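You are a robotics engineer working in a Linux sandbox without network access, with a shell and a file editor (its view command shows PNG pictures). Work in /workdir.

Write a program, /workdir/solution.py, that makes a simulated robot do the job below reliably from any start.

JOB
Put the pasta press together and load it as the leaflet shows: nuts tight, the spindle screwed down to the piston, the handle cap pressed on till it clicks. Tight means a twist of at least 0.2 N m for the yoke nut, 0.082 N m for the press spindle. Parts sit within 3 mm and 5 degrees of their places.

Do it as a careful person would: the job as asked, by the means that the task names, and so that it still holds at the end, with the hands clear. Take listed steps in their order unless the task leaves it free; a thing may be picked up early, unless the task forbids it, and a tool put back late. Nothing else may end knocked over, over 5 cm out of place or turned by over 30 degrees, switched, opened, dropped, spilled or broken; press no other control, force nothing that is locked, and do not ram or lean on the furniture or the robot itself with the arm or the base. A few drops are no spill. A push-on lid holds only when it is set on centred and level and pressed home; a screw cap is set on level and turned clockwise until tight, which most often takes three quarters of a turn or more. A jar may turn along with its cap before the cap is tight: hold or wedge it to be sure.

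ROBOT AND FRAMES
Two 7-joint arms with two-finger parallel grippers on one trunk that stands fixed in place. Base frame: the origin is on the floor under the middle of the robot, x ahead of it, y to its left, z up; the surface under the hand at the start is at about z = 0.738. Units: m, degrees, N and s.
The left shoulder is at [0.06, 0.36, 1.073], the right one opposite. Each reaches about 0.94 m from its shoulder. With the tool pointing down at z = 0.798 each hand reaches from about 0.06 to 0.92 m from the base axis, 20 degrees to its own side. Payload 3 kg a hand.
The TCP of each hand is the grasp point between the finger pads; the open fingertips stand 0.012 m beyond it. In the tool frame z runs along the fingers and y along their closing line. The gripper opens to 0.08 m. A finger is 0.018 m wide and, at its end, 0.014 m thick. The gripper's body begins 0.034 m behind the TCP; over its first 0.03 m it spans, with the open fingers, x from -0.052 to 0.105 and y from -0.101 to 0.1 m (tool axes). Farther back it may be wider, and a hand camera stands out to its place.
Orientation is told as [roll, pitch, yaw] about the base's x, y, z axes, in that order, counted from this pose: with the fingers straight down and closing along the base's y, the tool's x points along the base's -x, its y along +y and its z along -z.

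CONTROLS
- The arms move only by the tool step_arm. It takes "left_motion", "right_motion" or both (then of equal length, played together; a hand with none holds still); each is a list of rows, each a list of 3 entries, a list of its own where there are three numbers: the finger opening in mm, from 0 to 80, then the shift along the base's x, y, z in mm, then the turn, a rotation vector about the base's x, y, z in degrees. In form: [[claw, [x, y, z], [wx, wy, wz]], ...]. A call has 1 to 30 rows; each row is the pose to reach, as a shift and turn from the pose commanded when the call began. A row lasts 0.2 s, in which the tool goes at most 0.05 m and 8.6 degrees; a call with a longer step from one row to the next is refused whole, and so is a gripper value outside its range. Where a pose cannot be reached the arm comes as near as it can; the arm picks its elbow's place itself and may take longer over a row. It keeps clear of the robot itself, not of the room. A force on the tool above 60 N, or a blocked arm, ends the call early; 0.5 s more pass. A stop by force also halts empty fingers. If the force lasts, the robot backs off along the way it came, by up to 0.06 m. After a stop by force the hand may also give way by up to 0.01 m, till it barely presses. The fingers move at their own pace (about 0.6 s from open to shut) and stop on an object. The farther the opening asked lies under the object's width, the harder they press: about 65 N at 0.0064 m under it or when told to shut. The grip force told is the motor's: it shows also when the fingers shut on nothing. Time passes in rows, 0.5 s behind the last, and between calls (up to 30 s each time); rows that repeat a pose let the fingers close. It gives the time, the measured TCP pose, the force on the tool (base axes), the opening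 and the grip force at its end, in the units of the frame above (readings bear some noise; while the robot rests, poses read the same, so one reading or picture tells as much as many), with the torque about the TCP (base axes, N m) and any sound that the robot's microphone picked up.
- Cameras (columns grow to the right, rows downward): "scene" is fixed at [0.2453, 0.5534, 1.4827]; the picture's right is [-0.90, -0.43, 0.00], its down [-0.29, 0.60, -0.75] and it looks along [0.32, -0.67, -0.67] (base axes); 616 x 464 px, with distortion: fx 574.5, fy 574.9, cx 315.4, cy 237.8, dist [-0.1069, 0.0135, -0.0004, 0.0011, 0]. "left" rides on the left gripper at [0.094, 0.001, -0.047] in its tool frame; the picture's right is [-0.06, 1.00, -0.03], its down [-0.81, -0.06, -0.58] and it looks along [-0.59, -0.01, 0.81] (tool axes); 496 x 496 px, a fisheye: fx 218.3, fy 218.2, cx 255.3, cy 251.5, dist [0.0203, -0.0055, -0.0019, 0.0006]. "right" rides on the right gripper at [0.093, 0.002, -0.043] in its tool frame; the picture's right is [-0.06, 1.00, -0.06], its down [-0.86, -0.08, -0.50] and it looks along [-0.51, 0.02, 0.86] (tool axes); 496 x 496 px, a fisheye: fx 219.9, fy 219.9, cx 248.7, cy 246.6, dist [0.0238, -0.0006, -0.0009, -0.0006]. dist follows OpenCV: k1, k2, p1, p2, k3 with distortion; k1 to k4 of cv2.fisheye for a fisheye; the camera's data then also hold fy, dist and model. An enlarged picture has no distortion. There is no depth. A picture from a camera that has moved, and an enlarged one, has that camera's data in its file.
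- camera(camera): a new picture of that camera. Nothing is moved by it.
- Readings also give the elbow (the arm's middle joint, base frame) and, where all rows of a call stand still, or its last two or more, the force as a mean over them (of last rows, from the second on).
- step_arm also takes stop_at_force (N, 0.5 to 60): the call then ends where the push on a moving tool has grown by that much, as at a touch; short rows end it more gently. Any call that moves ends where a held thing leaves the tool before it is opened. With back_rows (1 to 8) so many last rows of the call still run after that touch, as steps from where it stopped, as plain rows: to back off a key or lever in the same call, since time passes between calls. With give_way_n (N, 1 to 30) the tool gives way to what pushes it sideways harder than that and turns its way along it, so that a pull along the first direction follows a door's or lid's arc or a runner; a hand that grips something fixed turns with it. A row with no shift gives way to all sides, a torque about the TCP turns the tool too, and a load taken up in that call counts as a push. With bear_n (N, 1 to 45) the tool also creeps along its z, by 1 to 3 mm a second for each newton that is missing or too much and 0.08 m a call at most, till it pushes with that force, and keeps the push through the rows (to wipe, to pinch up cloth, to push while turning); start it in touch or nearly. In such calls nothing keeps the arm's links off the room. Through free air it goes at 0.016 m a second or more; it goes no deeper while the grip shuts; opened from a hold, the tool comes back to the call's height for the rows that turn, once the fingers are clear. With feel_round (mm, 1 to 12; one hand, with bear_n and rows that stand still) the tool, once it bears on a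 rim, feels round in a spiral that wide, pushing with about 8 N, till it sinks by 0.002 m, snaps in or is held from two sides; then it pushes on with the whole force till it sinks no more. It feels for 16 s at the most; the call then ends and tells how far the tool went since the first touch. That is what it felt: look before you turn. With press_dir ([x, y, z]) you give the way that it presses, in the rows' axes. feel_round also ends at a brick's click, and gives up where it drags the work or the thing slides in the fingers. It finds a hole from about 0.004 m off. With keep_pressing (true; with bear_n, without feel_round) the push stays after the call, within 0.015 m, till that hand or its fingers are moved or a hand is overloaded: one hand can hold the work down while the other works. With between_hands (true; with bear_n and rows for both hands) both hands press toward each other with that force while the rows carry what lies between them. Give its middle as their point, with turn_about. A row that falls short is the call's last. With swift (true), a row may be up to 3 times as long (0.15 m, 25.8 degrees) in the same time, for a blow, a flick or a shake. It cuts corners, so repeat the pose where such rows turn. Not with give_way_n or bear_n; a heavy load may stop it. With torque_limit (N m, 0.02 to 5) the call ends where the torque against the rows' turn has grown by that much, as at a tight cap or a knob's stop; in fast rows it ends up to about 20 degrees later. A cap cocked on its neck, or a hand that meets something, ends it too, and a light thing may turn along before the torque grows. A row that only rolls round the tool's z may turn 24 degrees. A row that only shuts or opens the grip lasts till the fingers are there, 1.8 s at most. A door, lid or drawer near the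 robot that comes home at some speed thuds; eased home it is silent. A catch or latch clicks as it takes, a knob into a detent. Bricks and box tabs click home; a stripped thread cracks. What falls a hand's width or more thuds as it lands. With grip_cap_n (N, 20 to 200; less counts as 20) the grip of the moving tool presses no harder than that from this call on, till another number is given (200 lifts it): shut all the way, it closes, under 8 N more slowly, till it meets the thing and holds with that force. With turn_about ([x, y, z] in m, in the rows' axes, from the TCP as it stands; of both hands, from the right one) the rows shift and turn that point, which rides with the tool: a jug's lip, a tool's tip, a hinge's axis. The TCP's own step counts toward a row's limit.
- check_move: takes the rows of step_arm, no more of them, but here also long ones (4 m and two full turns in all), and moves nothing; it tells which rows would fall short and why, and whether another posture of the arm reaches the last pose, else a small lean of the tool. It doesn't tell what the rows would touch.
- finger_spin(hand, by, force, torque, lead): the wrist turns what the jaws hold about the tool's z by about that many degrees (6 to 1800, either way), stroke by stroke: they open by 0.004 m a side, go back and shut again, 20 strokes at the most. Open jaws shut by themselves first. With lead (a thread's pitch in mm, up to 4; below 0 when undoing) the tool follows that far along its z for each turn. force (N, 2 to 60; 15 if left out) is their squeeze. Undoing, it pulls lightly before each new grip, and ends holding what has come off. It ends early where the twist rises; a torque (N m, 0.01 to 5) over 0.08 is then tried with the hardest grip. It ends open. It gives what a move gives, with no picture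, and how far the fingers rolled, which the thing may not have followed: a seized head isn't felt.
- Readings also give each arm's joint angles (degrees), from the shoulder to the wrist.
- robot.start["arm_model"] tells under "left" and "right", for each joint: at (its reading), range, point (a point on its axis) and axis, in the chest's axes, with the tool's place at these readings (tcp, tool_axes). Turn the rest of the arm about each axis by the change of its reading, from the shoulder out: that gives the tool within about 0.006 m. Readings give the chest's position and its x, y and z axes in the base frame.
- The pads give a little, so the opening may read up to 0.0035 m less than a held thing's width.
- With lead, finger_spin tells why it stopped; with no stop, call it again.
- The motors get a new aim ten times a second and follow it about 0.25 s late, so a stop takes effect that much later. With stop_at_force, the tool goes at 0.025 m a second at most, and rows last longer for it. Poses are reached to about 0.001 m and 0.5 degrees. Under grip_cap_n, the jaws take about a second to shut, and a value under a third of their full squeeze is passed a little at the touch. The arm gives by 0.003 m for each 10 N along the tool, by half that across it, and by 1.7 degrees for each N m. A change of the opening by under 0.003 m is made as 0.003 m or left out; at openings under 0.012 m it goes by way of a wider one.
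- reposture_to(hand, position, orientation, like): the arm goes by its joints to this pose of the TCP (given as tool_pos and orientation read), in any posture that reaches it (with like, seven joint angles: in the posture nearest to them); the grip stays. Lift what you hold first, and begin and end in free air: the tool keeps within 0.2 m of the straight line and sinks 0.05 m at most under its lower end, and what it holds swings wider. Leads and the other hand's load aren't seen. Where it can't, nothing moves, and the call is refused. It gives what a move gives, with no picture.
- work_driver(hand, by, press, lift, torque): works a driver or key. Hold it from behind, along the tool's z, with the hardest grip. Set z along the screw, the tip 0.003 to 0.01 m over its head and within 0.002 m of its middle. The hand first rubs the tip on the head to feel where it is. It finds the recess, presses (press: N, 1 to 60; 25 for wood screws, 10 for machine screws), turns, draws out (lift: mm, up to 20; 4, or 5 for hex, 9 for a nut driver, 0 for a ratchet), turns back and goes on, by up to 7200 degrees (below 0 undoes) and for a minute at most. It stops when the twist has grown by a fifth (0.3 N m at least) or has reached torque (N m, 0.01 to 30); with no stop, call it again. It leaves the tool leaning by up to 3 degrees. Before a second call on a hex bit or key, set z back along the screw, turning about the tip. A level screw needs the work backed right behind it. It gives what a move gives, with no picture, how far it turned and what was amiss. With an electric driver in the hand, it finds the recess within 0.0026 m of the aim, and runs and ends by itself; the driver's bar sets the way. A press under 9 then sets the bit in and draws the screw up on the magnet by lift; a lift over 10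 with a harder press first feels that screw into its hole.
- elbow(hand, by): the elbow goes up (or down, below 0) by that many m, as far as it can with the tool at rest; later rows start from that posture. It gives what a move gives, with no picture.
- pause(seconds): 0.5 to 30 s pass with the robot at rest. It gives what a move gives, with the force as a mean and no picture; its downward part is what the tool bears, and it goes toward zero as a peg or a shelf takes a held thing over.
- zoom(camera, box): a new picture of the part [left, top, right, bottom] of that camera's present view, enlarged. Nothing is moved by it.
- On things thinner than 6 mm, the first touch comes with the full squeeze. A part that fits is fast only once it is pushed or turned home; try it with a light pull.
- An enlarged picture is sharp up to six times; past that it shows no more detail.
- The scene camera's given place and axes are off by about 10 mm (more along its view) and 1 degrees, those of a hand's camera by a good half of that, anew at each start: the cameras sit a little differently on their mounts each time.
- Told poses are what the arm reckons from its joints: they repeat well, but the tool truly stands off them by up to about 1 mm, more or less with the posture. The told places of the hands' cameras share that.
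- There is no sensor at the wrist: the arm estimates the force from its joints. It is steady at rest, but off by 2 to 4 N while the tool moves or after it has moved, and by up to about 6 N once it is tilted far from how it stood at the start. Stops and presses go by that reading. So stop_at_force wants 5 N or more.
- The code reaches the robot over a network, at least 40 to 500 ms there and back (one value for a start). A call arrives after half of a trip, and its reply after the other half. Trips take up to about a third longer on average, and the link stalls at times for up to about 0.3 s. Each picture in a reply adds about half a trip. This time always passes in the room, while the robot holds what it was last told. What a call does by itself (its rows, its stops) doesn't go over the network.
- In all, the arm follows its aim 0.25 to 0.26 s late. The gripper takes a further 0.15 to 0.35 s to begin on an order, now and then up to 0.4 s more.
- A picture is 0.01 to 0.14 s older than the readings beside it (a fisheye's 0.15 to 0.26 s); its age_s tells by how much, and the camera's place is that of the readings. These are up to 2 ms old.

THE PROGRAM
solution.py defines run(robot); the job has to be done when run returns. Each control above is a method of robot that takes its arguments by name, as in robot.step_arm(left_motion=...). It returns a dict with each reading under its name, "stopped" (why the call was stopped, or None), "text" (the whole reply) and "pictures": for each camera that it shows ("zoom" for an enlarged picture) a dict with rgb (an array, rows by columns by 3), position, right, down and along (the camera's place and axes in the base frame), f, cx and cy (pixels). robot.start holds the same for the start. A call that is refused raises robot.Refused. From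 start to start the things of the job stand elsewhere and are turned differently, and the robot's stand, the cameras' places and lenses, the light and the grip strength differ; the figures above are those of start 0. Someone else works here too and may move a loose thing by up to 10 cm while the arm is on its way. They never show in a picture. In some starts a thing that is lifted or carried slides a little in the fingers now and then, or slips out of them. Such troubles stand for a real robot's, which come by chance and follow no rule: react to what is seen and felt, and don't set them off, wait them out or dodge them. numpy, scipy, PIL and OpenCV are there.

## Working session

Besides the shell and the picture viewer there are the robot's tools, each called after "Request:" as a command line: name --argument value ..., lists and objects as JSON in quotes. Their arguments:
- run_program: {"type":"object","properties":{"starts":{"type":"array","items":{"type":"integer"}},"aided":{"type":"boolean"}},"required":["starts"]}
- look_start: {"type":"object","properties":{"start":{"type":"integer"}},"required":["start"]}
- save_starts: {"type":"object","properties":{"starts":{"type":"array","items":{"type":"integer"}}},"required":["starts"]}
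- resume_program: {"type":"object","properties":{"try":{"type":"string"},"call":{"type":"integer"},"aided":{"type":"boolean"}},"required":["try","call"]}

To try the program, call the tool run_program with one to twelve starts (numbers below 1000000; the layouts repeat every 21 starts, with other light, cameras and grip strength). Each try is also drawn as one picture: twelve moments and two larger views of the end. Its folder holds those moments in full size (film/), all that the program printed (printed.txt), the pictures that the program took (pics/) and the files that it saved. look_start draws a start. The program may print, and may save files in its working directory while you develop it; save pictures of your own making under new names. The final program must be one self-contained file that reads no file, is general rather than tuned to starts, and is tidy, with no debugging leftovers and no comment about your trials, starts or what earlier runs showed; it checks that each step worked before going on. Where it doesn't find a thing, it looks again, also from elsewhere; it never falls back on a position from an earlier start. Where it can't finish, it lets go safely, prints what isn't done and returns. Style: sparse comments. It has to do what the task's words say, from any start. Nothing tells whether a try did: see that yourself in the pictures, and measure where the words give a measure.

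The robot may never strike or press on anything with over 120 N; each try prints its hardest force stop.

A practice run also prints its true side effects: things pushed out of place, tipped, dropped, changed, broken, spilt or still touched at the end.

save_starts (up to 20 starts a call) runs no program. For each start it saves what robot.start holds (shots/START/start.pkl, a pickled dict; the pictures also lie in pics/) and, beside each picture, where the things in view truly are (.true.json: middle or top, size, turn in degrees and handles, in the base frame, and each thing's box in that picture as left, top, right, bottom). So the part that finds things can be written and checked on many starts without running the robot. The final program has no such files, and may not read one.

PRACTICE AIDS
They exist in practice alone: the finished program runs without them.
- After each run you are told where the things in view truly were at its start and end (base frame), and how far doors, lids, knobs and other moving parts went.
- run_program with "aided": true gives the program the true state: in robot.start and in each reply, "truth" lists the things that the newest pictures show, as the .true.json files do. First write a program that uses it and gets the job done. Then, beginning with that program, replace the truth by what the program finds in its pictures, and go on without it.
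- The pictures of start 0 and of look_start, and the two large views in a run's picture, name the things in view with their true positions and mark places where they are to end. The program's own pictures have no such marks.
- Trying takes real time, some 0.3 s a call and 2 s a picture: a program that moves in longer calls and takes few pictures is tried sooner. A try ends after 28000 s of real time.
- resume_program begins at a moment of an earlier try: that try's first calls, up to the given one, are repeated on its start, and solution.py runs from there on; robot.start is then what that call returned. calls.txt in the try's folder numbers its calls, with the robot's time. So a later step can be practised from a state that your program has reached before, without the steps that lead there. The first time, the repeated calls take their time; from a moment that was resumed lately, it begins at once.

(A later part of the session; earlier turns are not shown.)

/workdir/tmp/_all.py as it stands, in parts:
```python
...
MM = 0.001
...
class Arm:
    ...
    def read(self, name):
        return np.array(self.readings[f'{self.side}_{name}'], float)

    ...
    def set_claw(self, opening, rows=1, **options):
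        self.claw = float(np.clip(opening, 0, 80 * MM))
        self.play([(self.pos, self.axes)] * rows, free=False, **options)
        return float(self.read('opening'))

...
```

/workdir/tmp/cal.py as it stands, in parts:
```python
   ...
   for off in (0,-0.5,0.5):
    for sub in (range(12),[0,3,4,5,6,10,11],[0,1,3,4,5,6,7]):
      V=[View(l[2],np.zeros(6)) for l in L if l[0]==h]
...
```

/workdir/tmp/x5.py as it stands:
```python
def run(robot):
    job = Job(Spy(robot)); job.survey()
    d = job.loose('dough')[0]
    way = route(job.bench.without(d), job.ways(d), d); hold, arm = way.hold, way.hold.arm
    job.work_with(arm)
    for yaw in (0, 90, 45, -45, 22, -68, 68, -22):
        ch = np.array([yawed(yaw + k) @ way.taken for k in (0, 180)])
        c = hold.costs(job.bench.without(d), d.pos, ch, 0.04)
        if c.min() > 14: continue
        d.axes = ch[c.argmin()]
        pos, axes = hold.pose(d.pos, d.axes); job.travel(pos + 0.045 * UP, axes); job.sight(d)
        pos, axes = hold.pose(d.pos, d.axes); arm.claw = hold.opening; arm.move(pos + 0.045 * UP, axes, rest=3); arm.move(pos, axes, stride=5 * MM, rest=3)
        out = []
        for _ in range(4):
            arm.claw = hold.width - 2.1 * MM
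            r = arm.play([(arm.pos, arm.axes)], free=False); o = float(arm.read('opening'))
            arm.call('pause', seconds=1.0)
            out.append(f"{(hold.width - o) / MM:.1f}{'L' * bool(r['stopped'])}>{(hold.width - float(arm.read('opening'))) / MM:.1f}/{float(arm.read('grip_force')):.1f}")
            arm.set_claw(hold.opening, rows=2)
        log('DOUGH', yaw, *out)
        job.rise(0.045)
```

Request:
run_program --starts '[1,6,7,15,5]'

```text
start 1: the program ran to its end; ended at 424 s after 265 calls; force stops 0; side effects: none; picture: runs/034_start1/film.png
truly, at the start (base frame, m): bronze die middle [0.5, -0.269, 0.746], turned -131.0 degrees; press barrel middle [0.912, 0.114, 0.786], turned -143.0 degrees; roll of stiff dough middle [0.674, 0.139, 0.772], turned -152.0 degrees; press piston middle [0.754, 0.023, 0.756], turned 110.0 degrees; press pillar middle [0.737, -0.249, 0.813], turned 84.0 degrees; press pillar middle [0.75, -0.286, 0.813], turned -13.0 degrees; press yoke middle [0.505, -0.129, 0.751], turned -50.0 degrees; press handle middle [0.599, -0.357, 0.746], turned 67.0 degrees; yoke nut middle [0.557, 0.108, 0.746], turned -110.0 degrees; yoke nut middle [0.605, -0.463, 0.746], turned -139.0 degrees; press spindle middle [0.711, -0.332, 0.809], turned -160.0 degrees; handle cap middle [0.521, -0.324, 0.748], turned -177.0 degrees
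truly, at the end (base frame, m): bronze die middle [0.5, -0.269, 0.746], turned -131.0 degrees; press barrel middle [0.912, 0.114, 0.786], turned -143.0 degrees; roll of stiff dough middle [0.672, 0.137, 0.772], turned -155.0 degrees; press piston middle [0.754, 0.023, 0.756], turned 110.0 degrees; press pillar middle [0.737, -0.249, 0.813], turned 84.0 degrees; press pillar middle [0.75, -0.286, 0.813], turned -13.0 degrees; press yoke middle [0.505, -0.129, 0.751], turned -50.0 degrees; press handle middle [0.599, -0.357, 0.746], turned 67.0 degrees; yoke nut middle [0.557, 0.108, 0.746], turned -110.0 degrees; yoke nut middle [0.605, -0.463, 0.746], turned -139.0 degrees; press spindle middle [0.711, -0.332, 0.809], turned -160.0 degrees; handle cap middle [0.521, -0.324, 0.748], turned -177.0 degrees; sauce pot lid middle [0.61, 0.192, 0.752], turned -111.0 degrees; hard cheese cube middle [0.812, 0.2, 0.759], turned -64.0 degrees; hard cheese cube middle [0.79, 0.248, 0.759], turned -72.0 degrees; cheese board middle [0.79, 0.248, 0.743], turned -66.0 degrees

start 6: the program ran to its end; ended at 373 s after 203 calls; force stops 0; side effects: press dough broken; picture: runs/034_start6/film.png
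truly, at the start (base frame, m): bronze die middle [0.545, 0.331, 0.741], turned 157.0 degrees; press barrel middle [0.519, 0.224, 0.782], turned -1.0 degrees; roll of stiff dough middle [0.391, 0.381, 0.767], turned -79.0 degrees; press piston middle [0.657, 0.353, 0.751], turned -71.0 degrees; press pillar middle [0.679, -0.052, 0.81], turned 91.0 degrees; press pillar middle [0.666, -0.09, 0.81], turned 4.0 degrees; press yoke middle [0.536, -0.119, 0.746], turned -96.0 degrees; press handle middle [0.749, 0.337, 0.741], turned 77.0 degrees; yoke nut middle [0.532, 0.145, 0.741], turned 1.0 degrees; yoke nut middle [0.733, 0.095, 0.741], turned 101.0 degrees; press spindle middle [0.678, -0.158, 0.805], turned -33.0 degrees; sauce pot lid middle [0.547, 0.49, 0.747], turned -130.0 degrees; hard cheese cube middle [0.698, 0.471, 0.752], turned -71.0 degrees; hard cheese cube middle [0.684, 0.516, 0.752], turned -79.0 degrees; cheese board middle [0.684, 0.516, 0.737], turned -73.0 degrees; hard cheese cube middle [0.67, 0.562, 0.752], turned -69.0 degrees
truly, at the end (base frame, m): bronze die middle [0.545, 0.331, 0.741], turned 157.0 degrees; press barrel middle [0.519, 0.224, 0.782], turned -1.0 degrees; roll of stiff dough middle [0.388, 0.381, 0.767], turned -76.0 degrees; press piston middle [0.657, 0.353, 0.751], turned -71.0 degrees; press pillar middle [0.679, -0.052, 0.81], turned 91.0 degrees; press pillar middle [0.666, -0.09, 0.81], turned 4.0 degrees; press yoke middle [0.536, -0.119, 0.746], turned -96.0 degrees; press handle middle [0.749, 0.337, 0.741], turned 77.0 degrees; yoke nut middle [0.532, 0.145, 0.741], turned 1.0 degrees; yoke nut middle [0.733, 0.095, 0.741], turned 101.0 degrees; press spindle middle [0.678, -0.158, 0.805], turned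 -33.0 degrees; sauce pot lid middle [0.547, 0.49, 0.747], turned -130.0 degrees; sauce pot middle [0.487, 0.594, 0.754], turned -75.0 degrees; hard cheese cube middle [0.698, 0.471, 0.752], turned -71.0 degrees; hard cheese cube middle [0.684, 0.516, 0.752], turned -79.0 degrees; cheese board middle [0.684, 0.516, 0.737], turned -73.0 degrees

start 7: the program ran to its end; ended at 366 s after 224 calls; force stops 0; side effects: none; picture: runs/034_start7/film.png
truly, at the start (base frame, m): bronze die middle [0.807, -0.349, 0.739], turned 169.0 degrees; press barrel middle [0.577, 0.144, 0.78], turned 1.0 degrees; roll of stiff dough middle [0.556, 0.295, 0.765], turned 64.0 degrees; press piston middle [0.616, 0.035, 0.75], turned 144.0 degrees; press pillar middle [0.762, -0.282, 0.808], turned 163.0 degrees; press pillar middle [0.72, -0.294, 0.808], turned -87.0 degrees; press yoke middle [0.579, -0.331, 0.744], turned -99.0 degrees; press handle middle [0.776, -0.04, 0.739], turned -119.0 degrees; yoke nut middle [0.604, -0.114, 0.739], turned 9.0 degrees; yoke nut middle [0.462, -0.143, 0.739], turned 149.0 degrees; press spindle middle [0.691, -0.352, 0.803], turned -74.0 degrees; handle cap middle [0.519, -0.089, 0.741], turned -32.0 degrees; peg board middle [0.73, -0.308, 0.752], turned -131.0 degrees
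truly, at the end (base frame, m): bronze die middle [0.807, -0.349, 0.739], turned 169.0 degrees; press barrel middle [0.577, 0.144, 0.78], turned 1.0 degrees; roll of stiff dough middle [0.555, 0.297, 0.765], turned 65.0 degrees; press piston middle [0.616, 0.035, 0.75], turned 144.0 degrees; press pillar middle [0.762, -0.282, 0.808], turned 163.0 degrees; press pillar middle [0.72, -0.294, 0.808], turned -87.0 degrees; press yoke middle [0.579, -0.331, 0.744], turned -99.0 degrees; press handle middle [0.776, -0.04, 0.739], turned -119.0 degrees; yoke nut middle [0.604, -0.114, 0.739], turned 9.0 degrees; yoke nut middle [0.462, -0.143, 0.739], turned 149.0 degrees; press spindle middle [0.691, -0.352, 0.803], turned -74.0 degrees; handle cap middle [0.519, -0.089, 0.741], turned -32.0 degrees; sauce pot lid middle [0.664, 0.278, 0.745], turned -108.0 degrees; sauce pot middle [0.655, 0.416, 0.751], turned -77.0 degrees; hard cheese cube middle [0.767, 0.292, 0.75], turned -95.0 degrees; hard cheese cube middle [0.766, 0.343, 0.75], turned -85.0 degrees

start 15: the program ran to its end; ended at 436 s after 242 calls; force stops 0; side effects: none; picture: runs/034_start15/film.png
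truly, at the start (base frame, m): bronze die middle [0.505, -0.163, 0.751], turned -24.0 degrees; press barrel middle [0.504, 0.022, 0.792], turned 148.0 degrees; roll of stiff dough middle [0.613, 0.343, 0.778], turned 41.0 degrees; press piston middle [0.612, 0.245, 0.762], turned 18.0 degrees; press pillar middle [0.709, -0.053, 0.82], turned -122.0 degrees; press pillar middle [0.713, -0.146, 0.82], turned -57.0 degrees; press yoke middle [0.577, -0.114, 0.756], turned 166.0 degrees; press handle middle [0.47, 0.19, 0.751], turned -112.0 degrees; yoke nut middle [0.836, 0.032, 0.751], turned -167.0 degrees; yoke nut middle [0.867, -0.027, 0.751], turned 78.0 degrees; press spindle middle [0.73, -0.184, 0.815], turned 85.0 degrees; handle cap middle [0.797, 0.191, 0.753], turned 141.0 degrees; peg board middle [0.723, -0.126, 0.764], turned -83.0 degrees
truly, at the end (base frame, m): bronze die middle [0.505, -0.163, 0.751], turned -24.0 degrees; press barrel middle [0.504, 0.022, 0.792], turned 148.0 degrees; roll of stiff dough middle [0.614, 0.344, 0.778], turned 38.0 degrees; press piston middle [0.612, 0.245, 0.762], turned 18.0 degrees; press pillar middle [0.709, -0.053, 0.82], turned -122.0 degrees; press pillar middle [0.713, -0.146, 0.82], turned -57.0 degrees; press yoke middle [0.577, -0.114, 0.756], turned 166.0 degrees; press handle middle [0.47, 0.19, 0.751], turned -112.0 degrees; yoke nut middle [0.836, 0.032, 0.751], turned -167.0 degrees; yoke nut middle [0.867, -0.027, 0.751], turned 78.0 degrees; press spindle middle [0.73, -0.184, 0.815], turned 85.0 degrees; handle cap middle [0.797, 0.191, 0.753], turned 141.0 degrees; hard cheese cube middle [0.702, 0.426, 0.764], turned -105.0 degrees; sauce pot lid middle [0.545, 0.453, 0.758], turned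 -101.0 degrees; hard cheese cube middle [0.715, 0.471, 0.764], turned -113.0 degrees; cheese board middle [0.715, 0.471, 0.749], turned -107.0 degrees

start 5: the program ran to its end; ended at 280 s after 168 calls; force stops 0; side effects: none; picture: runs/034_start5/film.png
truly, at the start (base frame, m): bronze die middle [0.565, 0.15, 0.739], turned -96.0 degrees; press barrel middle [0.628, 0.238, 0.779], turned -11.0 degrees; roll of stiff dough middle [0.715, 0.262, 0.765], turned -151.0 degrees; press piston middle [0.852, 0.395, 0.749], turned 54.0 degrees; press pillar middle [0.748, -0.057, 0.806], turned -134.0 degrees; press pillar middle [0.761, -0.09, 0.806], turned -18.0 degrees; press yoke middle [0.783, 0.174, 0.743], turned -98.0 degrees; press handle middle [0.571, -0.027, 0.739], turned -130.0 degrees; yoke nut middle [0.841, 0.037, 0.739], turned 82.0 degrees; yoke nut middle [0.838, -0.171, 0.739], turned 42.0 degrees; press spindle middle [0.765, -0.141, 0.802], turned -44.0 degrees; handle cap middle [0.648, -0.245, 0.741], turned -119.0 degrees; peg board middle [0.762, -0.109, 0.751], turned -89.0 degrees; sauce pot lid middle [0.554, 0.443, 0.745], turned -68.0 degrees; hard cheese cube middle [0.669, 0.419, 0.751], turned -92.0 degrees; sauce pot middle [0.54, 0.528, 0.752], turned -110.0 degrees
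truly, at the end (base frame, m): bronze die middle [0.565, 0.15, 0.739], turned -96.0 degrees; press barrel middle [0.628, 0.238, 0.779], turned -11.0 degrees; roll of stiff dough middle [0.715, 0.261, 0.765], turned -152.0 degrees; press piston middle [0.852, 0.395, 0.749], turned 54.0 degrees; press pillar middle [0.748, -0.057, 0.806], turned -134.0 degrees; press pillar middle [0.761, -0.09, 0.806], turned -18.0 degrees; press yoke middle [0.783, 0.174, 0.743], turned -98.0 degrees; press handle middle [0.571, -0.027, 0.739], turned -130.0 degrees; yoke nut middle [0.841, 0.037, 0.739], turned 82.0 degrees; yoke nut middle [0.838, -0.171, 0.739], turned 42.0 degrees; press spindle middle [0.765, -0.141, 0.802], turned -44.0 degrees; handle cap middle [0.648, -0.245, 0.741], turned -119.0 degrees; hard cheese cube middle [0.669, 0.419, 0.751], turned -92.0 degrees; hard cheese cube middle [0.672, 0.469, 0.751], turned -100.0 degrees; cheese board middle [0.672, 0.469, 0.736], turned -94.0 degrees; sauce pot lid middle [0.554, 0.443, 0.745], turned -68.0 degrees
```

```bash
cd /workdir && for s in 1 6 7 15 5; do echo == $s; grep -h "DOUGH" runs/034_start$s/log.txt | cut -c7-; done
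```

```text
== 1
0 2.2L>2.2/1.7 2.2L>2.2/1.6 3.4L>3.4/2.7 2.2L>2.2/1.8
90 3.4L>3.4/2.2 2.2L>1.8/1.2 3.0L>3.0/2.0 8.8L>1.8/0.1
45 2.2>2.2/0.3 1.8>1.8/0.3 1.8>1.8/0.3 1.8>1.8/0.3
-45 2.6>2.2/0.8 2.2>2.2/0.1 2.2>2.2/0.4 2.2>2.2/0.2
22 2.2>2.2/1.3 1.8>1.8/0.6 1.8>1.8/0.1 1.8>1.8/0.0
-68 1.8>1.8/0.5 1.8>1.8/0.0 1.8>1.8/0.3 1.8>1.8/0.3
68 1.8>1.8/0.0 1.8>1.8/0.2 1.8>1.8/0.2 1.8>1.8/0.2
-22 1.8>1.8/0.2 1.8>1.8/0.1 1.8>1.8/0.1 1.8>1.8/0.1
== 6
0 2.2L>2.2/1.3 1.9>1.9/1.1 1.7L>1.7/0.2 1.7>1.7/0.0
90 3.4L>3.4/1.9 2.2L>2.2/1.1 1.9>1.9/1.2 3.4L>3.6/2.2
45 2.4>2.4/0.6 2.4>2.4/0.9 2.2>2.2/0.3 2.2>2.2/0.8
-45 1.9>1.9/0.2 1.9>1.9/0.5 1.9>1.9/0.2 1.9>1.9/0.1
22 1.9>1.9/0.1 1.9>1.9/0.0 1.9>1.9/0.1 1.9>1.9/0.1
-68 3.9>0.9/0.0 2.2>2.2/0.1 2.2>2.2/0.0 2.2>2.2/0.1
== 7
0 2.0>2.0/1.7 8.7L>2.3/0.2 2.1>2.1/1.3 2.0>1.9/0.7
45 3.7>3.8/2.2 3.6>3.7/2.5 3.5>3.8/1.8 3.8>3.8/2.0
-45 3.7>3.8/2.3 3.8>3.8/2.0 3.8>3.8/2.4 3.8>3.8/2.4
22 1.1>1.1/0.0 1.9>2.0/0.5 1.8>1.8/1.0 4.2>1.1/0.0
-68 1.9>1.9/1.1 3.5L>3.5/3.0 2.3L>2.3/1.4 2.0>2.0/1.1
68 7.8>1.9/0.1 1.9>1.8/0.1 1.9>1.9/0.1 1.9>1.9/0.0
-22 2.0>1.9/0.0 1.9>1.9/0.0 1.9>1.9/0.1 1.9>1.9/0.1
== 15
0 3.8>3.8/2.9 3.1>3.3/2.7 2.0>2.0/1.7 8.3>2.0/0.4
90 3.8>3.6/2.7 3.1>3.1/2.3 2.0>2.0/1.6 1.7L>1.7/0.0
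45 1.7>1.7/0.4 1.7>1.7/0.0 1.7>1.7/0.4 2.6>2.6/0.1
-45 2.4>2.4/1.0 2.2>2.2/0.2 2.2>2.2/0.0 2.2>2.2/1.0
22 2.1>2.1/0.5 2.0>2.0/0.9 2.0>2.0/0.2 2.0>2.0/0.3
-68 1.8>1.8/0.7 1.8>1.8/0.0 1.8>1.8/0.0 1.7>1.7/0.2
68 1.7>1.7/0.4 1.7>1.7/0.2 1.7>1.7/0.1 1.7>1.7/0.1
-22 1.7>1.7/0.0 1.7>1.7/0.0 1.7>1.7/0.0 1.7>1.7/0.1
== 5
0 2.3L>2.3/2.1 1.9>1.9/1.3 3.5L>3.5/2.9 2.3L>2.3/1.3
90 1.9>1.9/1.1 3.1L>3.1/1.7 3.5L>3.5/2.5 2.3L>2.3/1.9
-45 1.9L>1.9/0.1 1.9>1.9/0.0 1.9>1.9/0.0 1.9>1.9/0.0
-22 1.9>1.9/0.2 1.9>1.9/0.6 1.9>1.9/0.2 1.9>1.9/0.0
```

```bash
cd /workdir; python - <<'EOF'
s=open('tmp/x5.py').read()
s=s.replace("for yaw in (0, 90, 45, -45, 22, -68, 68, -22):","for yaw, under in ((0, 0.8), (90, 1.4)):").replace("range(4)","range(12)")
s=s.replace("            arm.claw = hold.width - 2.1 * MM\n","            o0 = arm.set_claw(hold.width + (1.7 - under) * MM); arm.claw = hold.width - under * MM\n").replace('out.append(f"','out.append(f"{(hold.width - o0) / MM:.1f}:')
open('tmp/x5.py','w').write(s)
EOF
tmp/build "" "" tmp/x5.py
```

```text
(no output)
```

Request:
run_program --starts '[1,6,15]'

```text
start 1: the program ran to its end; ended at 308 s after 200 calls; force stops 0; side effects: none; picture: runs/035_start1/film.png
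truly, at the start (base frame, m): bronze die middle [0.5, -0.269, 0.746], turned -131.0 degrees; press barrel middle [0.912, 0.114, 0.786], turned -143.0 degrees; roll of stiff dough middle [0.674, 0.139, 0.772], turned -152.0 degrees; press piston middle [0.754, 0.023, 0.756], turned 110.0 degrees; press pillar middle [0.737, -0.249, 0.813], turned 84.0 degrees; press pillar middle [0.75, -0.286, 0.813], turned -13.0 degrees; press yoke middle [0.505, -0.129, 0.751], turned -50.0 degrees; press handle middle [0.599, -0.357, 0.746], turned 67.0 degrees; yoke nut middle [0.557, 0.108, 0.746], turned -110.0 degrees; yoke nut middle [0.605, -0.463, 0.746], turned -139.0 degrees; press spindle middle [0.711, -0.332, 0.809], turned -160.0 degrees; handle cap middle [0.521, -0.324, 0.748], turned -177.0 degrees
truly, at the end (base frame, m): bronze die middle [0.5, -0.269, 0.746], turned -131.0 degrees; press barrel middle [0.912, 0.114, 0.786], turned -143.0 degrees; roll of stiff dough middle [0.674, 0.139, 0.772], turned -152.0 degrees; press piston middle [0.754, 0.023, 0.756], turned 110.0 degrees; press pillar middle [0.737, -0.249, 0.813], turned 84.0 degrees; press pillar middle [0.75, -0.286, 0.813], turned -13.0 degrees; press yoke middle [0.505, -0.129, 0.751], turned -50.0 degrees; press handle middle [0.599, -0.357, 0.746], turned 67.0 degrees; yoke nut middle [0.557, 0.108, 0.746], turned -110.0 degrees; yoke nut middle [0.605, -0.463, 0.746], turned -139.0 degrees; press spindle middle [0.711, -0.332, 0.809], turned -160.0 degrees; handle cap middle [0.521, -0.324, 0.748], turned -177.0 degrees; sauce pot lid middle [0.61, 0.192, 0.752], turned -111.0 degrees; hard cheese cube middle [0.812, 0.2, 0.759], turned -64.0 degrees; hard cheese cube middle [0.79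, 0.248, 0.759], turned -72.0 degrees; cheese board middle [0.79, 0.248, 0.743], turned -66.0 degrees

start 6: the program ran to its end; ended at 320 s after 193 calls; force stops 0; side effects: none; picture: runs/035_start6/film.png
truly, at the start (base frame, m): bronze die middle [0.545, 0.331, 0.741], turned 157.0 degrees; press barrel middle [0.519, 0.224, 0.782], turned -1.0 degrees; roll of stiff dough middle [0.391, 0.381, 0.767], turned -79.0 degrees; press piston middle [0.657, 0.353, 0.751], turned -71.0 degrees; press pillar middle [0.679, -0.052, 0.81], turned 91.0 degrees; press pillar middle [0.666, -0.09, 0.81], turned 4.0 degrees; press yoke middle [0.536, -0.119, 0.746], turned -96.0 degrees; press handle middle [0.749, 0.337, 0.741], turned 77.0 degrees; yoke nut middle [0.532, 0.145, 0.741], turned 1.0 degrees; yoke nut middle [0.733, 0.095, 0.741], turned 101.0 degrees; press spindle middle [0.678, -0.158, 0.805], turned -33.0 degrees; sauce pot lid middle [0.547, 0.49, 0.747], turned -130.0 degrees; hard cheese cube middle [0.698, 0.471, 0.752], turned -71.0 degrees; hard cheese cube middle [0.684, 0.516, 0.752], turned -79.0 degrees; cheese board middle [0.684, 0.516, 0.737], turned -73.0 degrees; hard cheese cube middle [0.67, 0.562, 0.752], turned -69.0 degrees
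truly, at the end (base frame, m): bronze die middle [0.545, 0.331, 0.741], turned 157.0 degrees; press barrel middle [0.519, 0.224, 0.782], turned -1.0 degrees; roll of stiff dough middle [0.389, 0.381, 0.767], turned -79.0 degrees; press piston middle [0.657, 0.353, 0.751], turned -71.0 degrees; press pillar middle [0.679, -0.052, 0.81], turned 91.0 degrees; press pillar middle [0.666, -0.09, 0.81], turned 4.0 degrees; press yoke middle [0.536, -0.119, 0.746], turned -96.0 degrees; press handle middle [0.749, 0.337, 0.741], turned 77.0 degrees; yoke nut middle [0.532, 0.145, 0.741], turned 1.0 degrees; yoke nut middle [0.733, 0.095, 0.741], turned 101.0 degrees; press spindle middle [0.678, -0.158, 0.805], turned -33.0 degrees; sauce pot lid middle [0.547, 0.49, 0.747], turned -130.0 degrees; sauce pot middle [0.487, 0.594, 0.754], turned -75.0 degrees; hard cheese cube middle [0.698, 0.471, 0.752], turned -71.0 degrees; hard cheese cube middle [0.684, 0.516, 0.752], turned -79.0 degrees; cheese board middle [0.684, 0.516, 0.737], turned -73.0 degrees

start 15: the program ran to its end; ended at 318 s after 194 calls; force stops 0; side effects: none; picture: runs/035_start15/film.png
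truly, at the start (base frame, m): bronze die middle [0.505, -0.163, 0.751], turned -24.0 degrees; press barrel middle [0.504, 0.022, 0.792], turned 148.0 degrees; roll of stiff dough middle [0.613, 0.343, 0.778], turned 41.0 degrees; press piston middle [0.612, 0.245, 0.762], turned 18.0 degrees; press pillar middle [0.709, -0.053, 0.82], turned -122.0 degrees; press pillar middle [0.713, -0.146, 0.82], turned -57.0 degrees; press yoke middle [0.577, -0.114, 0.756], turned 166.0 degrees; press handle middle [0.47, 0.19, 0.751], turned -112.0 degrees; yoke nut middle [0.836, 0.032, 0.751], turned -167.0 degrees; yoke nut middle [0.867, -0.027, 0.751], turned 78.0 degrees; press spindle middle [0.73, -0.184, 0.815], turned 85.0 degrees; handle cap middle [0.797, 0.191, 0.753], turned 141.0 degrees; peg board middle [0.723, -0.126, 0.764], turned -83.0 degrees
truly, at the end (base frame, m): bronze die middle [0.505, -0.163, 0.751], turned -24.0 degrees; press barrel middle [0.504, 0.022, 0.792], turned 148.0 degrees; roll of stiff dough middle [0.613, 0.342, 0.778], turned 40.0 degrees; press piston middle [0.612, 0.245, 0.762], turned 18.0 degrees; press pillar middle [0.709, -0.053, 0.82], turned -122.0 degrees; press pillar middle [0.713, -0.146, 0.82], turned -57.0 degrees; press yoke middle [0.577, -0.114, 0.756], turned 166.0 degrees; press handle middle [0.47, 0.19, 0.751], turned -112.0 degrees; yoke nut middle [0.836, 0.032, 0.751], turned -167.0 degrees; yoke nut middle [0.867, -0.027, 0.751], turned 78.0 degrees; press spindle middle [0.73, -0.184, 0.815], turned 85.0 degrees; handle cap middle [0.797, 0.191, 0.753], turned 141.0 degrees; hard cheese cube middle [0.702, 0.426, 0.764], turned -105.0 degrees; sauce pot lid middle [0.545, 0.453, 0.758], turned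 -101.0 degrees; hard cheese cube middle [0.715, 0.471, 0.764], turned -113.0 degrees; cheese board middle [0.715, 0.471, 0.749], turned -107.0 degrees
```

```bash
cd /workdir && for s in 1 6 15; do echo == $s; grep -h "DOUGH" runs/035_start$s/log.txt | cut -c7-; done
```

```text
== 1
0 -0.6:-0.6>-0.6/0.2 -0.6:-0.6>-0.6/0.0 -0.6:-0.6>-0.6/0.0 -0.6:-0.6>-0.6/0.1 -0.6:-0.6>-0.6/0.1 -0.6:-0.6>-0.6/0.0 -0.6:-0.6>-0.6/0.2 -0.6:-0.6>-0.6/0.0 -0.6:-0.6>-0.6/0.1 -0.6:-0.6>-0.6/0.0 -0.6:-0.6>-0.6/0.0 -0.6:-0.6>-0.6/0.0
90 -0.6:2.2>2.2/1.4 -0.9:2.2>2.2/0.9 -0.2:-0.2>-0.2/0.0 -0.2:-0.2>-0.2/0.1 -0.2:-0.2>-0.2/0.0 -0.2:-0.2>-0.2/0.1 -0.2:-0.2>-0.2/0.0 -0.2:-0.2>-0.2/0.1 -0.2:-0.2>-0.2/0.1 -0.2:-0.2>-0.2/0.1 -0.2:-0.2>-0.2/0.0 -0.2:-0.2>-0.2/0.1
== 6
0 -0.6:-0.6>-0.6/0.0 -0.6:-0.6>-0.6/0.0 -0.6:-0.6>-0.6/0.0 -0.6:-0.6>-0.6/0.1 -0.6:-0.6>-0.6/0.0 -0.6:-0.6>-0.6/0.0 -0.6:-0.6>-0.6/0.1 -0.6:-0.6>-0.6/0.1 -0.6:-0.6>-0.6/0.1 -0.6:-0.6>-0.6/0.0 -0.6:-0.6>-0.6/0.1 -0.6:-0.6>-0.6/0.0
90 -0.6:2.2>2.2/1.1 0.2:1.9>1.9/1.8 -0.1:-0.1>-0.1/0.0 -0.1:-0.1>-0.1/0.1 -0.1:-0.1>-0.1/0.0 -0.1:-0.1>-0.1/0.1 -0.1:-0.1>-0.1/0.2 -0.1:-0.1>-0.1/0.0 -0.1:-0.1>-0.1/0.2 -0.1:-0.1>-0.1/0.1 -0.1:-0.1>-0.1/0.1 -0.1:-0.1>-0.1/0.0
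== 15
0 -0.9:1.8>1.8/1.7 -1.2:1.5>1.5/1.6 -0.5:-0.5>-0.5/0.0 -0.5:-0.5>-0.5/0.1 -0.5:-0.5>-0.5/0.0 -0.5:-0.5>-0.5/0.2 -0.5:-0.5>-0.5/0.1 -0.5:-0.5>-0.5/0.2 -0.5:-0.5>-0.5/0.0 -0.5:-0.5>-0.5/0.0 -0.5:-0.5>-0.5/0.0 -0.5:-0.5>-0.5/0.0
90 -0.5:2.2>2.2/1.0 0.1:1.5>1.3/0.4 -0.6:2.2>2.2/0.8 -0.8:2.1>2.1/0.4 0.1:0.1>0.1/0.0 0.1:0.1>0.1/0.1 0.1:0.1>0.1/0.1 0.1:0.1>0.1/0.0 0.1:0.1>0.1/0.2 0.1:0.1>0.1/0.1 0.1:0.1>0.1/0.1 0.1:0.1>0.1/0.1
```

```bash
cd /workdir && python - <<'EOF'
s=open('tmp/x5.py').read()
s=s.replace("((0, 0.8), (90, 1.4))","((0, 1.5), (90, 2.0))").replace("range(12)","range(10)")
s=s.replace("o0 = arm.set_claw(hold.width + (1.7 - under) * MM); arm.claw = hold.width - under * MM","o0 = arm.set_claw(hold.width + (2.0 - under) * MM, rows=2); arm.claw = min(o0, arm.claw) - 1.9 * MM")
open('tmp/x5.py','w').write(s)
EOF
tmp/build "" "" tmp/x5.py
```

```text
(no output)
```

Request:
run_program --starts '[1,6,15]'

```text
start 1: the program ran to its end; ended at 297 s after 185 calls; force stops 0; side effects: none; picture: runs/036_start1/film.png
truly, at the start (base frame, m): bronze die middle [0.5, -0.269, 0.746], turned -131.0 degrees; press barrel middle [0.912, 0.114, 0.786], turned -143.0 degrees; roll of stiff dough middle [0.674, 0.139, 0.772], turned -152.0 degrees; press piston middle [0.754, 0.023, 0.756], turned 110.0 degrees; press pillar middle [0.737, -0.249, 0.813], turned 84.0 degrees; press pillar middle [0.75, -0.286, 0.813], turned -13.0 degrees; press yoke middle [0.505, -0.129, 0.751], turned -50.0 degrees; press handle middle [0.599, -0.357, 0.746], turned 67.0 degrees; yoke nut middle [0.557, 0.108, 0.746], turned -110.0 degrees; yoke nut middle [0.605, -0.463, 0.746], turned -139.0 degrees; press spindle middle [0.711, -0.332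, 0.809], turned -160.0 degrees; handle cap middle [0.521, -0.324, 0.748], turned -177.0 degrees
truly, at the end (base frame, m): bronze die middle [0.5, -0.269, 0.746], turned -131.0 degrees; press barrel middle [0.912, 0.114, 0.786], turned -143.0 degrees; roll of stiff dough middle [0.673, 0.139, 0.772], turned -151.0 degrees; press piston middle [0.754, 0.023, 0.756], turned 110.0 degrees; press pillar middle [0.737, -0.249, 0.813], turned 84.0 degrees; press pillar middle [0.75, -0.286, 0.813], turned -13.0 degrees; press yoke middle [0.505, -0.129, 0.751], turned -50.0 degrees; press handle middle [0.599, -0.357, 0.746], turned 67.0 degrees; yoke nut middle [0.557, 0.108, 0.746], turned -110.0 degrees; yoke nut middle [0.605, -0.463, 0.746], turned -139.0 degrees; press spindle middle [0.711, -0.332, 0.809], turned -160.0 degrees; handle cap middle [0.521, -0.324, 0.748], turned -177.0 degrees; sauce pot lid middle [0.61, 0.192, 0.752], turned -111.0 degrees; hard cheese cube middle [0.812, 0.2, 0.759], turned -64.0 degrees; hard cheese cube middle [0.79, 0.248, 0.759], turned -72.0 degrees; cheese board middle [0.79, 0.248, 0.743], turned -66.0 degrees

start 6: the program ran to its end; ended at 315 s after 179 calls; force stops 0; side effects: none; picture: runs/036_start6/film.png
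truly, at the start (base frame, m): bronze die middle [0.545, 0.331, 0.741], turned 157.0 degrees; press barrel middle [0.519, 0.224, 0.782], turned -1.0 degrees; roll of stiff dough middle [0.391, 0.381, 0.767], turned -79.0 degrees; press piston middle [0.657, 0.353, 0.751], turned -71.0 degrees; press pillar middle [0.679, -0.052, 0.81], turned 91.0 degrees; press pillar middle [0.666, -0.09, 0.81], turned 4.0 degrees; press yoke middle [0.536, -0.119, 0.746], turned -96.0 degrees; press handle middle [0.749, 0.337, 0.741], turned 77.0 degrees; yoke nut middle [0.532, 0.145, 0.741], turned 1.0 degrees; yoke nut middle [0.733, 0.095, 0.741], turned 101.0 degrees; press spindle middle [0.678, -0.158, 0.805], turned -33.0 degrees; sauce pot lid middle [0.547, 0.49, 0.747], turned -130.0 degrees; hard cheese cube middle [0.698, 0.471, 0.752], turned -71.0 degrees; hard cheese cube middle [0.684, 0.516, 0.752], turned -79.0 degrees; cheese board middle [0.684, 0.516, 0.737], turned -73.0 degrees; hard cheese cube middle [0.67, 0.562, 0.752], turned -69.0 degrees
truly, at the end (base frame, m): bronze die middle [0.545, 0.331, 0.741], turned 157.0 degrees; press barrel middle [0.519, 0.224, 0.782], turned -1.0 degrees; roll of stiff dough middle [0.39, 0.381, 0.767], turned -74.0 degrees; press piston middle [0.657, 0.353, 0.751], turned -71.0 degrees; press pillar middle [0.679, -0.052, 0.81], turned 91.0 degrees; press pillar middle [0.666, -0.09, 0.81], turned 4.0 degrees; press yoke middle [0.536, -0.119, 0.746], turned -96.0 degrees; press handle middle [0.749, 0.337, 0.741], turned 77.0 degrees; yoke nut middle [0.532, 0.145, 0.741], turned 1.0 degrees; yoke nut middle [0.733, 0.095, 0.741], turned 101.0 degrees; press spindle middle [0.678, -0.158, 0.805], turned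 -33.0 degrees; sauce pot lid middle [0.547, 0.49, 0.747], turned -130.0 degrees; sauce pot middle [0.487, 0.594, 0.754], turned -75.0 degrees; hard cheese cube middle [0.698, 0.471, 0.752], turned -71.0 degrees; hard cheese cube middle [0.684, 0.516, 0.752], turned -79.0 degrees; cheese board middle [0.684, 0.516, 0.737], turned -73.0 degrees

start 15: the program ran to its end; ended at 309 s after 179 calls; force stops 0; side effects: none; picture: runs/036_start15/film.png
truly, at the start (base frame, m): bronze die middle [0.505, -0.163, 0.751], turned -24.0 degrees; press barrel middle [0.504, 0.022, 0.792], turned 148.0 degrees; roll of stiff dough middle [0.613, 0.343, 0.778], turned 41.0 degrees; press piston middle [0.612, 0.245, 0.762], turned 18.0 degrees; press pillar middle [0.709, -0.053, 0.82], turned -122.0 degrees; press pillar middle [0.713, -0.146, 0.82], turned -57.0 degrees; press yoke middle [0.577, -0.114, 0.756], turned 166.0 degrees; press handle middle [0.47, 0.19, 0.751], turned -112.0 degrees; yoke nut middle [0.836, 0.032, 0.751], turned -167.0 degrees; yoke nut middle [0.867, -0.027, 0.751], turned 78.0 degrees; press spindle middle [0.73, -0.184, 0.815], turned 85.0 degrees; handle cap middle [0.797, 0.191, 0.753], turned 141.0 degrees; peg board middle [0.723, -0.126, 0.764], turned -83.0 degrees
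truly, at the end (base frame, m): bronze die middle [0.505, -0.163, 0.751], turned -24.0 degrees; press barrel middle [0.504, 0.022, 0.792], turned 148.0 degrees; roll of stiff dough middle [0.613, 0.342, 0.778], turned 39.0 degrees; press piston middle [0.612, 0.245, 0.762], turned 18.0 degrees; press pillar middle [0.709, -0.053, 0.82], turned -122.0 degrees; press pillar middle [0.713, -0.146, 0.82], turned -57.0 degrees; press yoke middle [0.577, -0.114, 0.756], turned 166.0 degrees; press handle middle [0.47, 0.19, 0.751], turned -112.0 degrees; yoke nut middle [0.836, 0.032, 0.751], turned -167.0 degrees; yoke nut middle [0.867, -0.027, 0.751], turned 78.0 degrees; press spindle middle [0.73, -0.184, 0.815], turned 85.0 degrees; handle cap middle [0.797, 0.191, 0.753], turned 141.0 degrees; hard cheese cube middle [0.702, 0.426, 0.764], turned -105.0 degrees; sauce pot lid middle [0.545, 0.453, 0.758], turned -101.0 degrees; hard cheese cube middle [0.715, 0.471, 0.764], turned -113.0 degrees; cheese board middle [0.715, 0.471, 0.749], turned -107.0 degrees
```

```bash
cd /workdir && for s in 1 6 15; do echo == $s; grep -h "DOUGH" runs/036_start$s/log.txt | cut -c7-; done
```

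```text
== 1
0 -0.5:2.3>2.3/1.1 -0.8:2.3>1.9/1.4 -0.1:2.7>2.7/2.4 -0.5:-0.5>-0.5/0.0 -0.5:-0.5>-0.5/0.2 -0.5:-0.5>-0.5/0.0 -0.5:-0.5>-0.5/0.0 -0.5:-0.5>-0.5/0.1 -0.5:-0.5>-0.5/0.0 -0.5:-0.5>-0.5/0.1
90 -0.5:2.3>2.3/1.7 0.3:3.1>3.1/2.5 -0.1:2.7>2.7/2.3 -0.5:2.3>2.3/1.1 0.3:2.7>2.7/2.3 -0.1:2.7>2.7/2.2 0.3:3.1>3.1/2.7 -0.1:2.7>2.7/2.5 -0.5:2.3>2.3/1.6 0.3:3.1>3.1/2.3
== 6
0 -0.6:2.2>2.2/1.3 -0.8:1.9>1.9/1.2 -0.1:2.6>2.6/2.1 -0.3:2.4>2.4/1.8 -0.6:2.2>2.2/1.0 -0.8:1.9>1.9/1.4 -0.1:4.4>1.9/1.5 -0.1:2.6>2.6/1.4 -0.3:2.4>2.4/2.0 -0.6:2.2>2.2/1.2
90 0.2:2.9>2.9/1.7 -0.1:2.4>2.4/1.4 0.4:2.9L>2.9/1.7 -0.1:2.6>2.6/2.1 -0.3:2.4>2.4/1.6 0.4:2.9>2.9/1.7 -0.1:2.6>2.6/2.1 -0.3:2.4>2.4/1.4 0.4:3.1>3.1/1.6 0.2:2.6>2.4/2.9
== 15
0 -0.1:2.6>2.6/1.0 -0.5:2.2>2.2/1.9 -0.7:2.0>2.0/1.2 -0.1:2.6>2.6/1.7 -0.5:3.8>7.9/15.1 -0.5:2.4>2.4/0.2 -0.6:2.2>2.2/0.2 -0.7:2.1>2.1/1.6 -0.9:2.0>2.0/1.0 -0.1:2.7>2.7/0.9
90 -0.3:2.4>2.4/1.9 0.3:2.9>2.9/2.0 -0.1:2.6>2.6/1.7 0.5:2.9>2.9/1.5 -0.1:2.6>2.6/1.4 -0.5:2.2>2.2/1.7 0.2:2.9>2.9/1.6 -0.1:2.4>2.4/1.5 0.3:2.9>2.9/2.2 -0.1:2.6>2.6/1.7
```

```bash
cd /workdir; tmp/ev 028_start18 "PICK pillar.*" 99999 >/dev/null; C=9000 tmp/ev 028_start18 | grep -i "^PICK \(pillar\|yoke\|nut\)" | grep guide | cut -c1-1500; echo; C=9000 tmp/ev 028_start11 | grep "^PICK \(yoke\|nut\)" | grep guide | cut -c1-700; echo; tmp/lg 028_start7 232 240; tmp/lg 028_start7 266 271
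```

```text
PICK pillar 16.43 left -10 0 [519.52 -127.4 748.34]|sight pillar [0.3 0.38] 0.0 0.6 1.79|opening 16.9 17.04|in hand pillar [0.36 0.36 -0.25] 0.09 0.59 0|guide [0.04 -0.08 0.02] 0.0 0.38|foot [-60.87 -1. 126.03] 92 True|in hand pillar [-0.3 -0.4 0.07] -0.07 0.57 0|guide [-0.05 -0.01 0.02] 0.0 0.35|foot [-60.23 -0.44 143.14] 92 True|in hand pillar [-1.6 0.2 0.72] -0.35 0.59 0|guide [-0.04 -0.04 0.03] 0.0 0.37|foot [-58.85 0.34 193.5 ] 92 True|in hand pillar [-0.77 -0.21 -0.05] -0.14 0.44 0|guide [-0. -0.04 0.02] 0.0 0.37|foot [-61.9 -1.37 156.28] 92 True|in hand pillar [0.07 0.13 -0.04] -0.06 0.61 0|guide [-0.09 0.02 0.02] 0.0 0.37|foot [-59.34 1.64 244.42] 92 True|in hand pillar [0.12 -0.16 0.14] -0.06 0.6 0|guide [-0.05 0.04 0. ] 0.0 0.39|foot [-61.28 -1.03 92.32] 92 False|gauge pillar [-59.81 -0.19 81.68] 80 0.44
PICK pillar 24.48 left -20 0 [832.19 -10.51 759.22]|sight pillar [1.34 -0.74] 0.0 0.44 1.33|opening 16.1 17.04|in hand pillar [-0.15 -0.69 -1.08] 0.08 0.57 0|guide [0.12 -0.2 0.01] 0.0 0.35|foot [59.5 -0.05 91.66] 92 False|gauge pillar [60.17 -0.26 80.85] 80 0.45
PICK yoke 5.69 left 0 0 [561.25 46.5 748.34]|sight yoke [1.2 -0.72] -0.02 0.54 1.02|opening 34.1 34.07|in hand yoke [-0.15 0.03 -0.43] -1.14 0.54 0|guide [0. 0. 0.] 0.0 0.0|foot [-0.46 -1.03 225.2 ] 212 True|in hand yoke [-0.64 -0.25 0.3 ] -0.22 0.54 0|guide [0. 0. 0.] 0.0 0.0|foot [-1.05 -0.33 239.24] 212 True|in hand yoke [-0.94 -0.13 0.25] -0.22 0.54 0|guide [0. 0. 0.] 0.0 0.0|foot [1.38 0.39 244.97] 212 True|in hand yoke [-0.31 0.24 -0.09] -0.14 0.54 0|guide [0. 0. 0.] 0.0 0.0|foot [-2.48 -0.37 230.47] 212 True|in hand yoke [-0.01 -0.2 0.39] -0.01 0.54 0|guide [0. 0. 0.] 0.0 0.0|foot [-0.11 1.28 243.8 ] 212 True|in hand yoke [0.26 -0.04 -0.19] -0.75 0.54 0|guide [0. 0. 0.] 0.0 0.0|foot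 [-1.59 -0.83 242.19] 212 True|in hand yoke [-0.38 0.19 0.13] -0.25 0.54 0|guide [0. 0. 0.] 0.0 0.0|foot [1.72 1.09 244.89] 212 True|in hand yoke [0.1 0.06 0. ] -0.13 0.55 0|guide [0. 0. 0.] 0.0 0.0|foot [-2.22 -1.33 213.51] 212 True|gauge yoke [-0.04 -0.18 212.81] 212 0.41
PICK nut 6.7 left 0 0 [672.69 -7.25 748.34]|sight nut [1.74 -0.67] 0.0 0.5 0.75|opening 27.6 28.39|in hand nut [0.06 -0.33 -0.03] -0.15 0.47 0|guide [0. 0. 0.] 0.0 0.19|foot [-61.55 -0.77 239.88] 238 True|gauge nut [-60. -0.06 238.01] 237.38 0.46|gauge nut [-60. -0.06 235.47] 235.51 0.42|gauge nut [-60.01 -0.04 233.24] 232.97 0.5|gauge nut [-60.02 -0.06 231.52] 230.74 0.42|gauge nut [-60.04 -0.09 231.44] 230.5 0.47
PICK nut 4.96 left 0 0 [612.7 263.81 748.34]|sight nut [1.05 0.75] 0.0 0.5 1.0|opening 27.3 28.39|in hand nut [0.05 -0.28 0.01] 0.15 0.43 0|guide [0. 0. 0.] 0.0 0.12|foot [59.56 -0.88 239.73] 238 True|gauge nut [59.99 -0.06 238.04] 237.23 0.44|gauge nut [60. -0.05 235.1 ] 235.54 0.46|gauge nut [60. -0.06 232.58] 232.6 0.47|gauge nut [59.97 -0.07 231.14] 230.5 0.47|gauge nut [59.96 -0.1 231. ] 230.5 0.47

PICK yoke 5.6 left 0 0 [597.87 149.31 734.06]|sight yoke [-0.04 0.63] -0.17 0.48 0.86|opening 34.5 34.61|in hand yoke [1.79 -0.23 2.43] 0.64 0.54 0|guide [0. 0. 0.] 0.0 0.0|foot [1.27 0.27 242.32] 212 True|in hand yoke [-0.9 0.12 0.48] 0.11 0.54 0|guide [0. 0. 0.] 0.0 0.0|foot [0.71 -0.15 230.38] 212 True|in hand yoke [-0.35 -0.31 0.27] -0.0 0.54 0|guide [0. 0. 0.] 0.0 0.0|foot [1.13 -0.28 213.04] 212 True|gauge yoke [0.03 -0.06 212.06] 212 0.53
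PICK nut 5.03 left 0 0 [564.86 315.8 734.06]|sight nut [-0.44 0.35] 0.0 0.5 0.77|opening 25.8 28.84|in hand nut [0.01 -0.23 0.14] 0.07 0.43 0|guide [0.03 0.04 -0.05] 0.0 0.37|foot [-59.56 -0.03 239.31] 238 True|gauge nut [-60. 0.01 236.57] 236.81 0.49|gauge nut [-60. -0.01 233.93] 234.07 0.49|gauge nut [-60.01 -0. 231.77] 231.43 0.52|gauge nut [-60.01 0. 230.56] 230.5 0.5|gauge nut [-60. 0.01 230.31] 230.5 0.48
PICK nut 5.34 left 0 0 [520.6 249.63 734.06]|sight nut [-0.8 1.36] 0.0 0.47 0.84|opening 26.4 28.84|in hand nut [-0.15 -0.03 -0.11] 0.01 0.4 0|guide [0.02 0.12 -0.05] 0.0 0.35|foot [60.26 -0.34 241.85] 238 True|in hand nut [0.02 -0.03 -0.03] 0.07 0.4 0|guide [0.02 0.13 -0.05] 0.0 0.34|foot [60.37 -0.52 241.78] 238 True|in hand nut [0.16 0.01 0.1 ] 0.07 0.39 0|guide [0.01 0.11 -0.03] 0.0 0.35|foot [60.99 0.22 239.28] 238 True|gauge nut [60. 0.02 236.21] 236.78 0.47|gauge nut [60. 0.05 233.77] 233.71 0.48|gauge nut [59.99 0.05 231.29] 231.27 0.52|gauge nut [59.98 0.03 230.24] 230.5 0.51|gauge nut [60. 0.06 230.34] 230.5 0.45|gauge nut [60.02 0.08 229.84] 230.5 0.46

 #232 t412 r 3r c80 [18.5 7.2 -0.2] -> [804. -349. 1149.4] F [-0.5 0. -0.1] o 80.0 g 0.0
 #233 t413 r reposture_to -> [803.9 -349. 1149.4] F [-0.4 0. 0.1] o 80.0 g 0.0
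 #234 t416 r 11r c80 [4.4 0.1 -367.8] -> [808.2 -348.7 782.9] F [0.1 -0.4 0.7] o 80.0 g 0.1
sight die [-1.16 -0. ] 0.0 0.67 1.07
 #238 t420 r 4r c63 [-1.1 -0.1 -0.2] -> [807.6 -348.9 781.9] F [0.4 -0.1 0.1] o 63.0 g 0.0
 #239 t422 r 9r c63 [-0.1 -0. -31.8] S10 -> [809. -348.7 761.3] F [-1.1 -0.5 0.9] o 63.0 g 0.1 TOUCH
TROUBLE <run_path>.Trouble: the die is not where it was
CHECKPOINT trouble239 call 239
 #240 t423 r 3r c63 [0. 0. 0.] -> [808.9 -348.7 761.1] F [-0.9 0.2 0.8] o 63.0 g 0.1
sight die [-0.79 0.3 ] 0.0 0.67 1.11
 #269 t472 r 4r c63 [-0.8 0.3 -0. ] -> [806.6 -349.6 781.9] F [0.2 0.2 -0.2] o 63.0 g 0.0
 #270 t474 r 9r c63 [0.1 0.1 -31.8] S10 -> [809. -349. 758.8] F [-1.6 -0.2 2.1] o 63.0 g 0.1 TOUCH
TROUBLE <run_path>.Trouble: the die is not where it was
CHECKPOINT trouble270 call 270
 #271 t476 r 3r c63 [0. 0. 0.] -> [808.8 -348.9 758.3] F [-1.3 0.1 1.6] o 63.0 g 0.2
```

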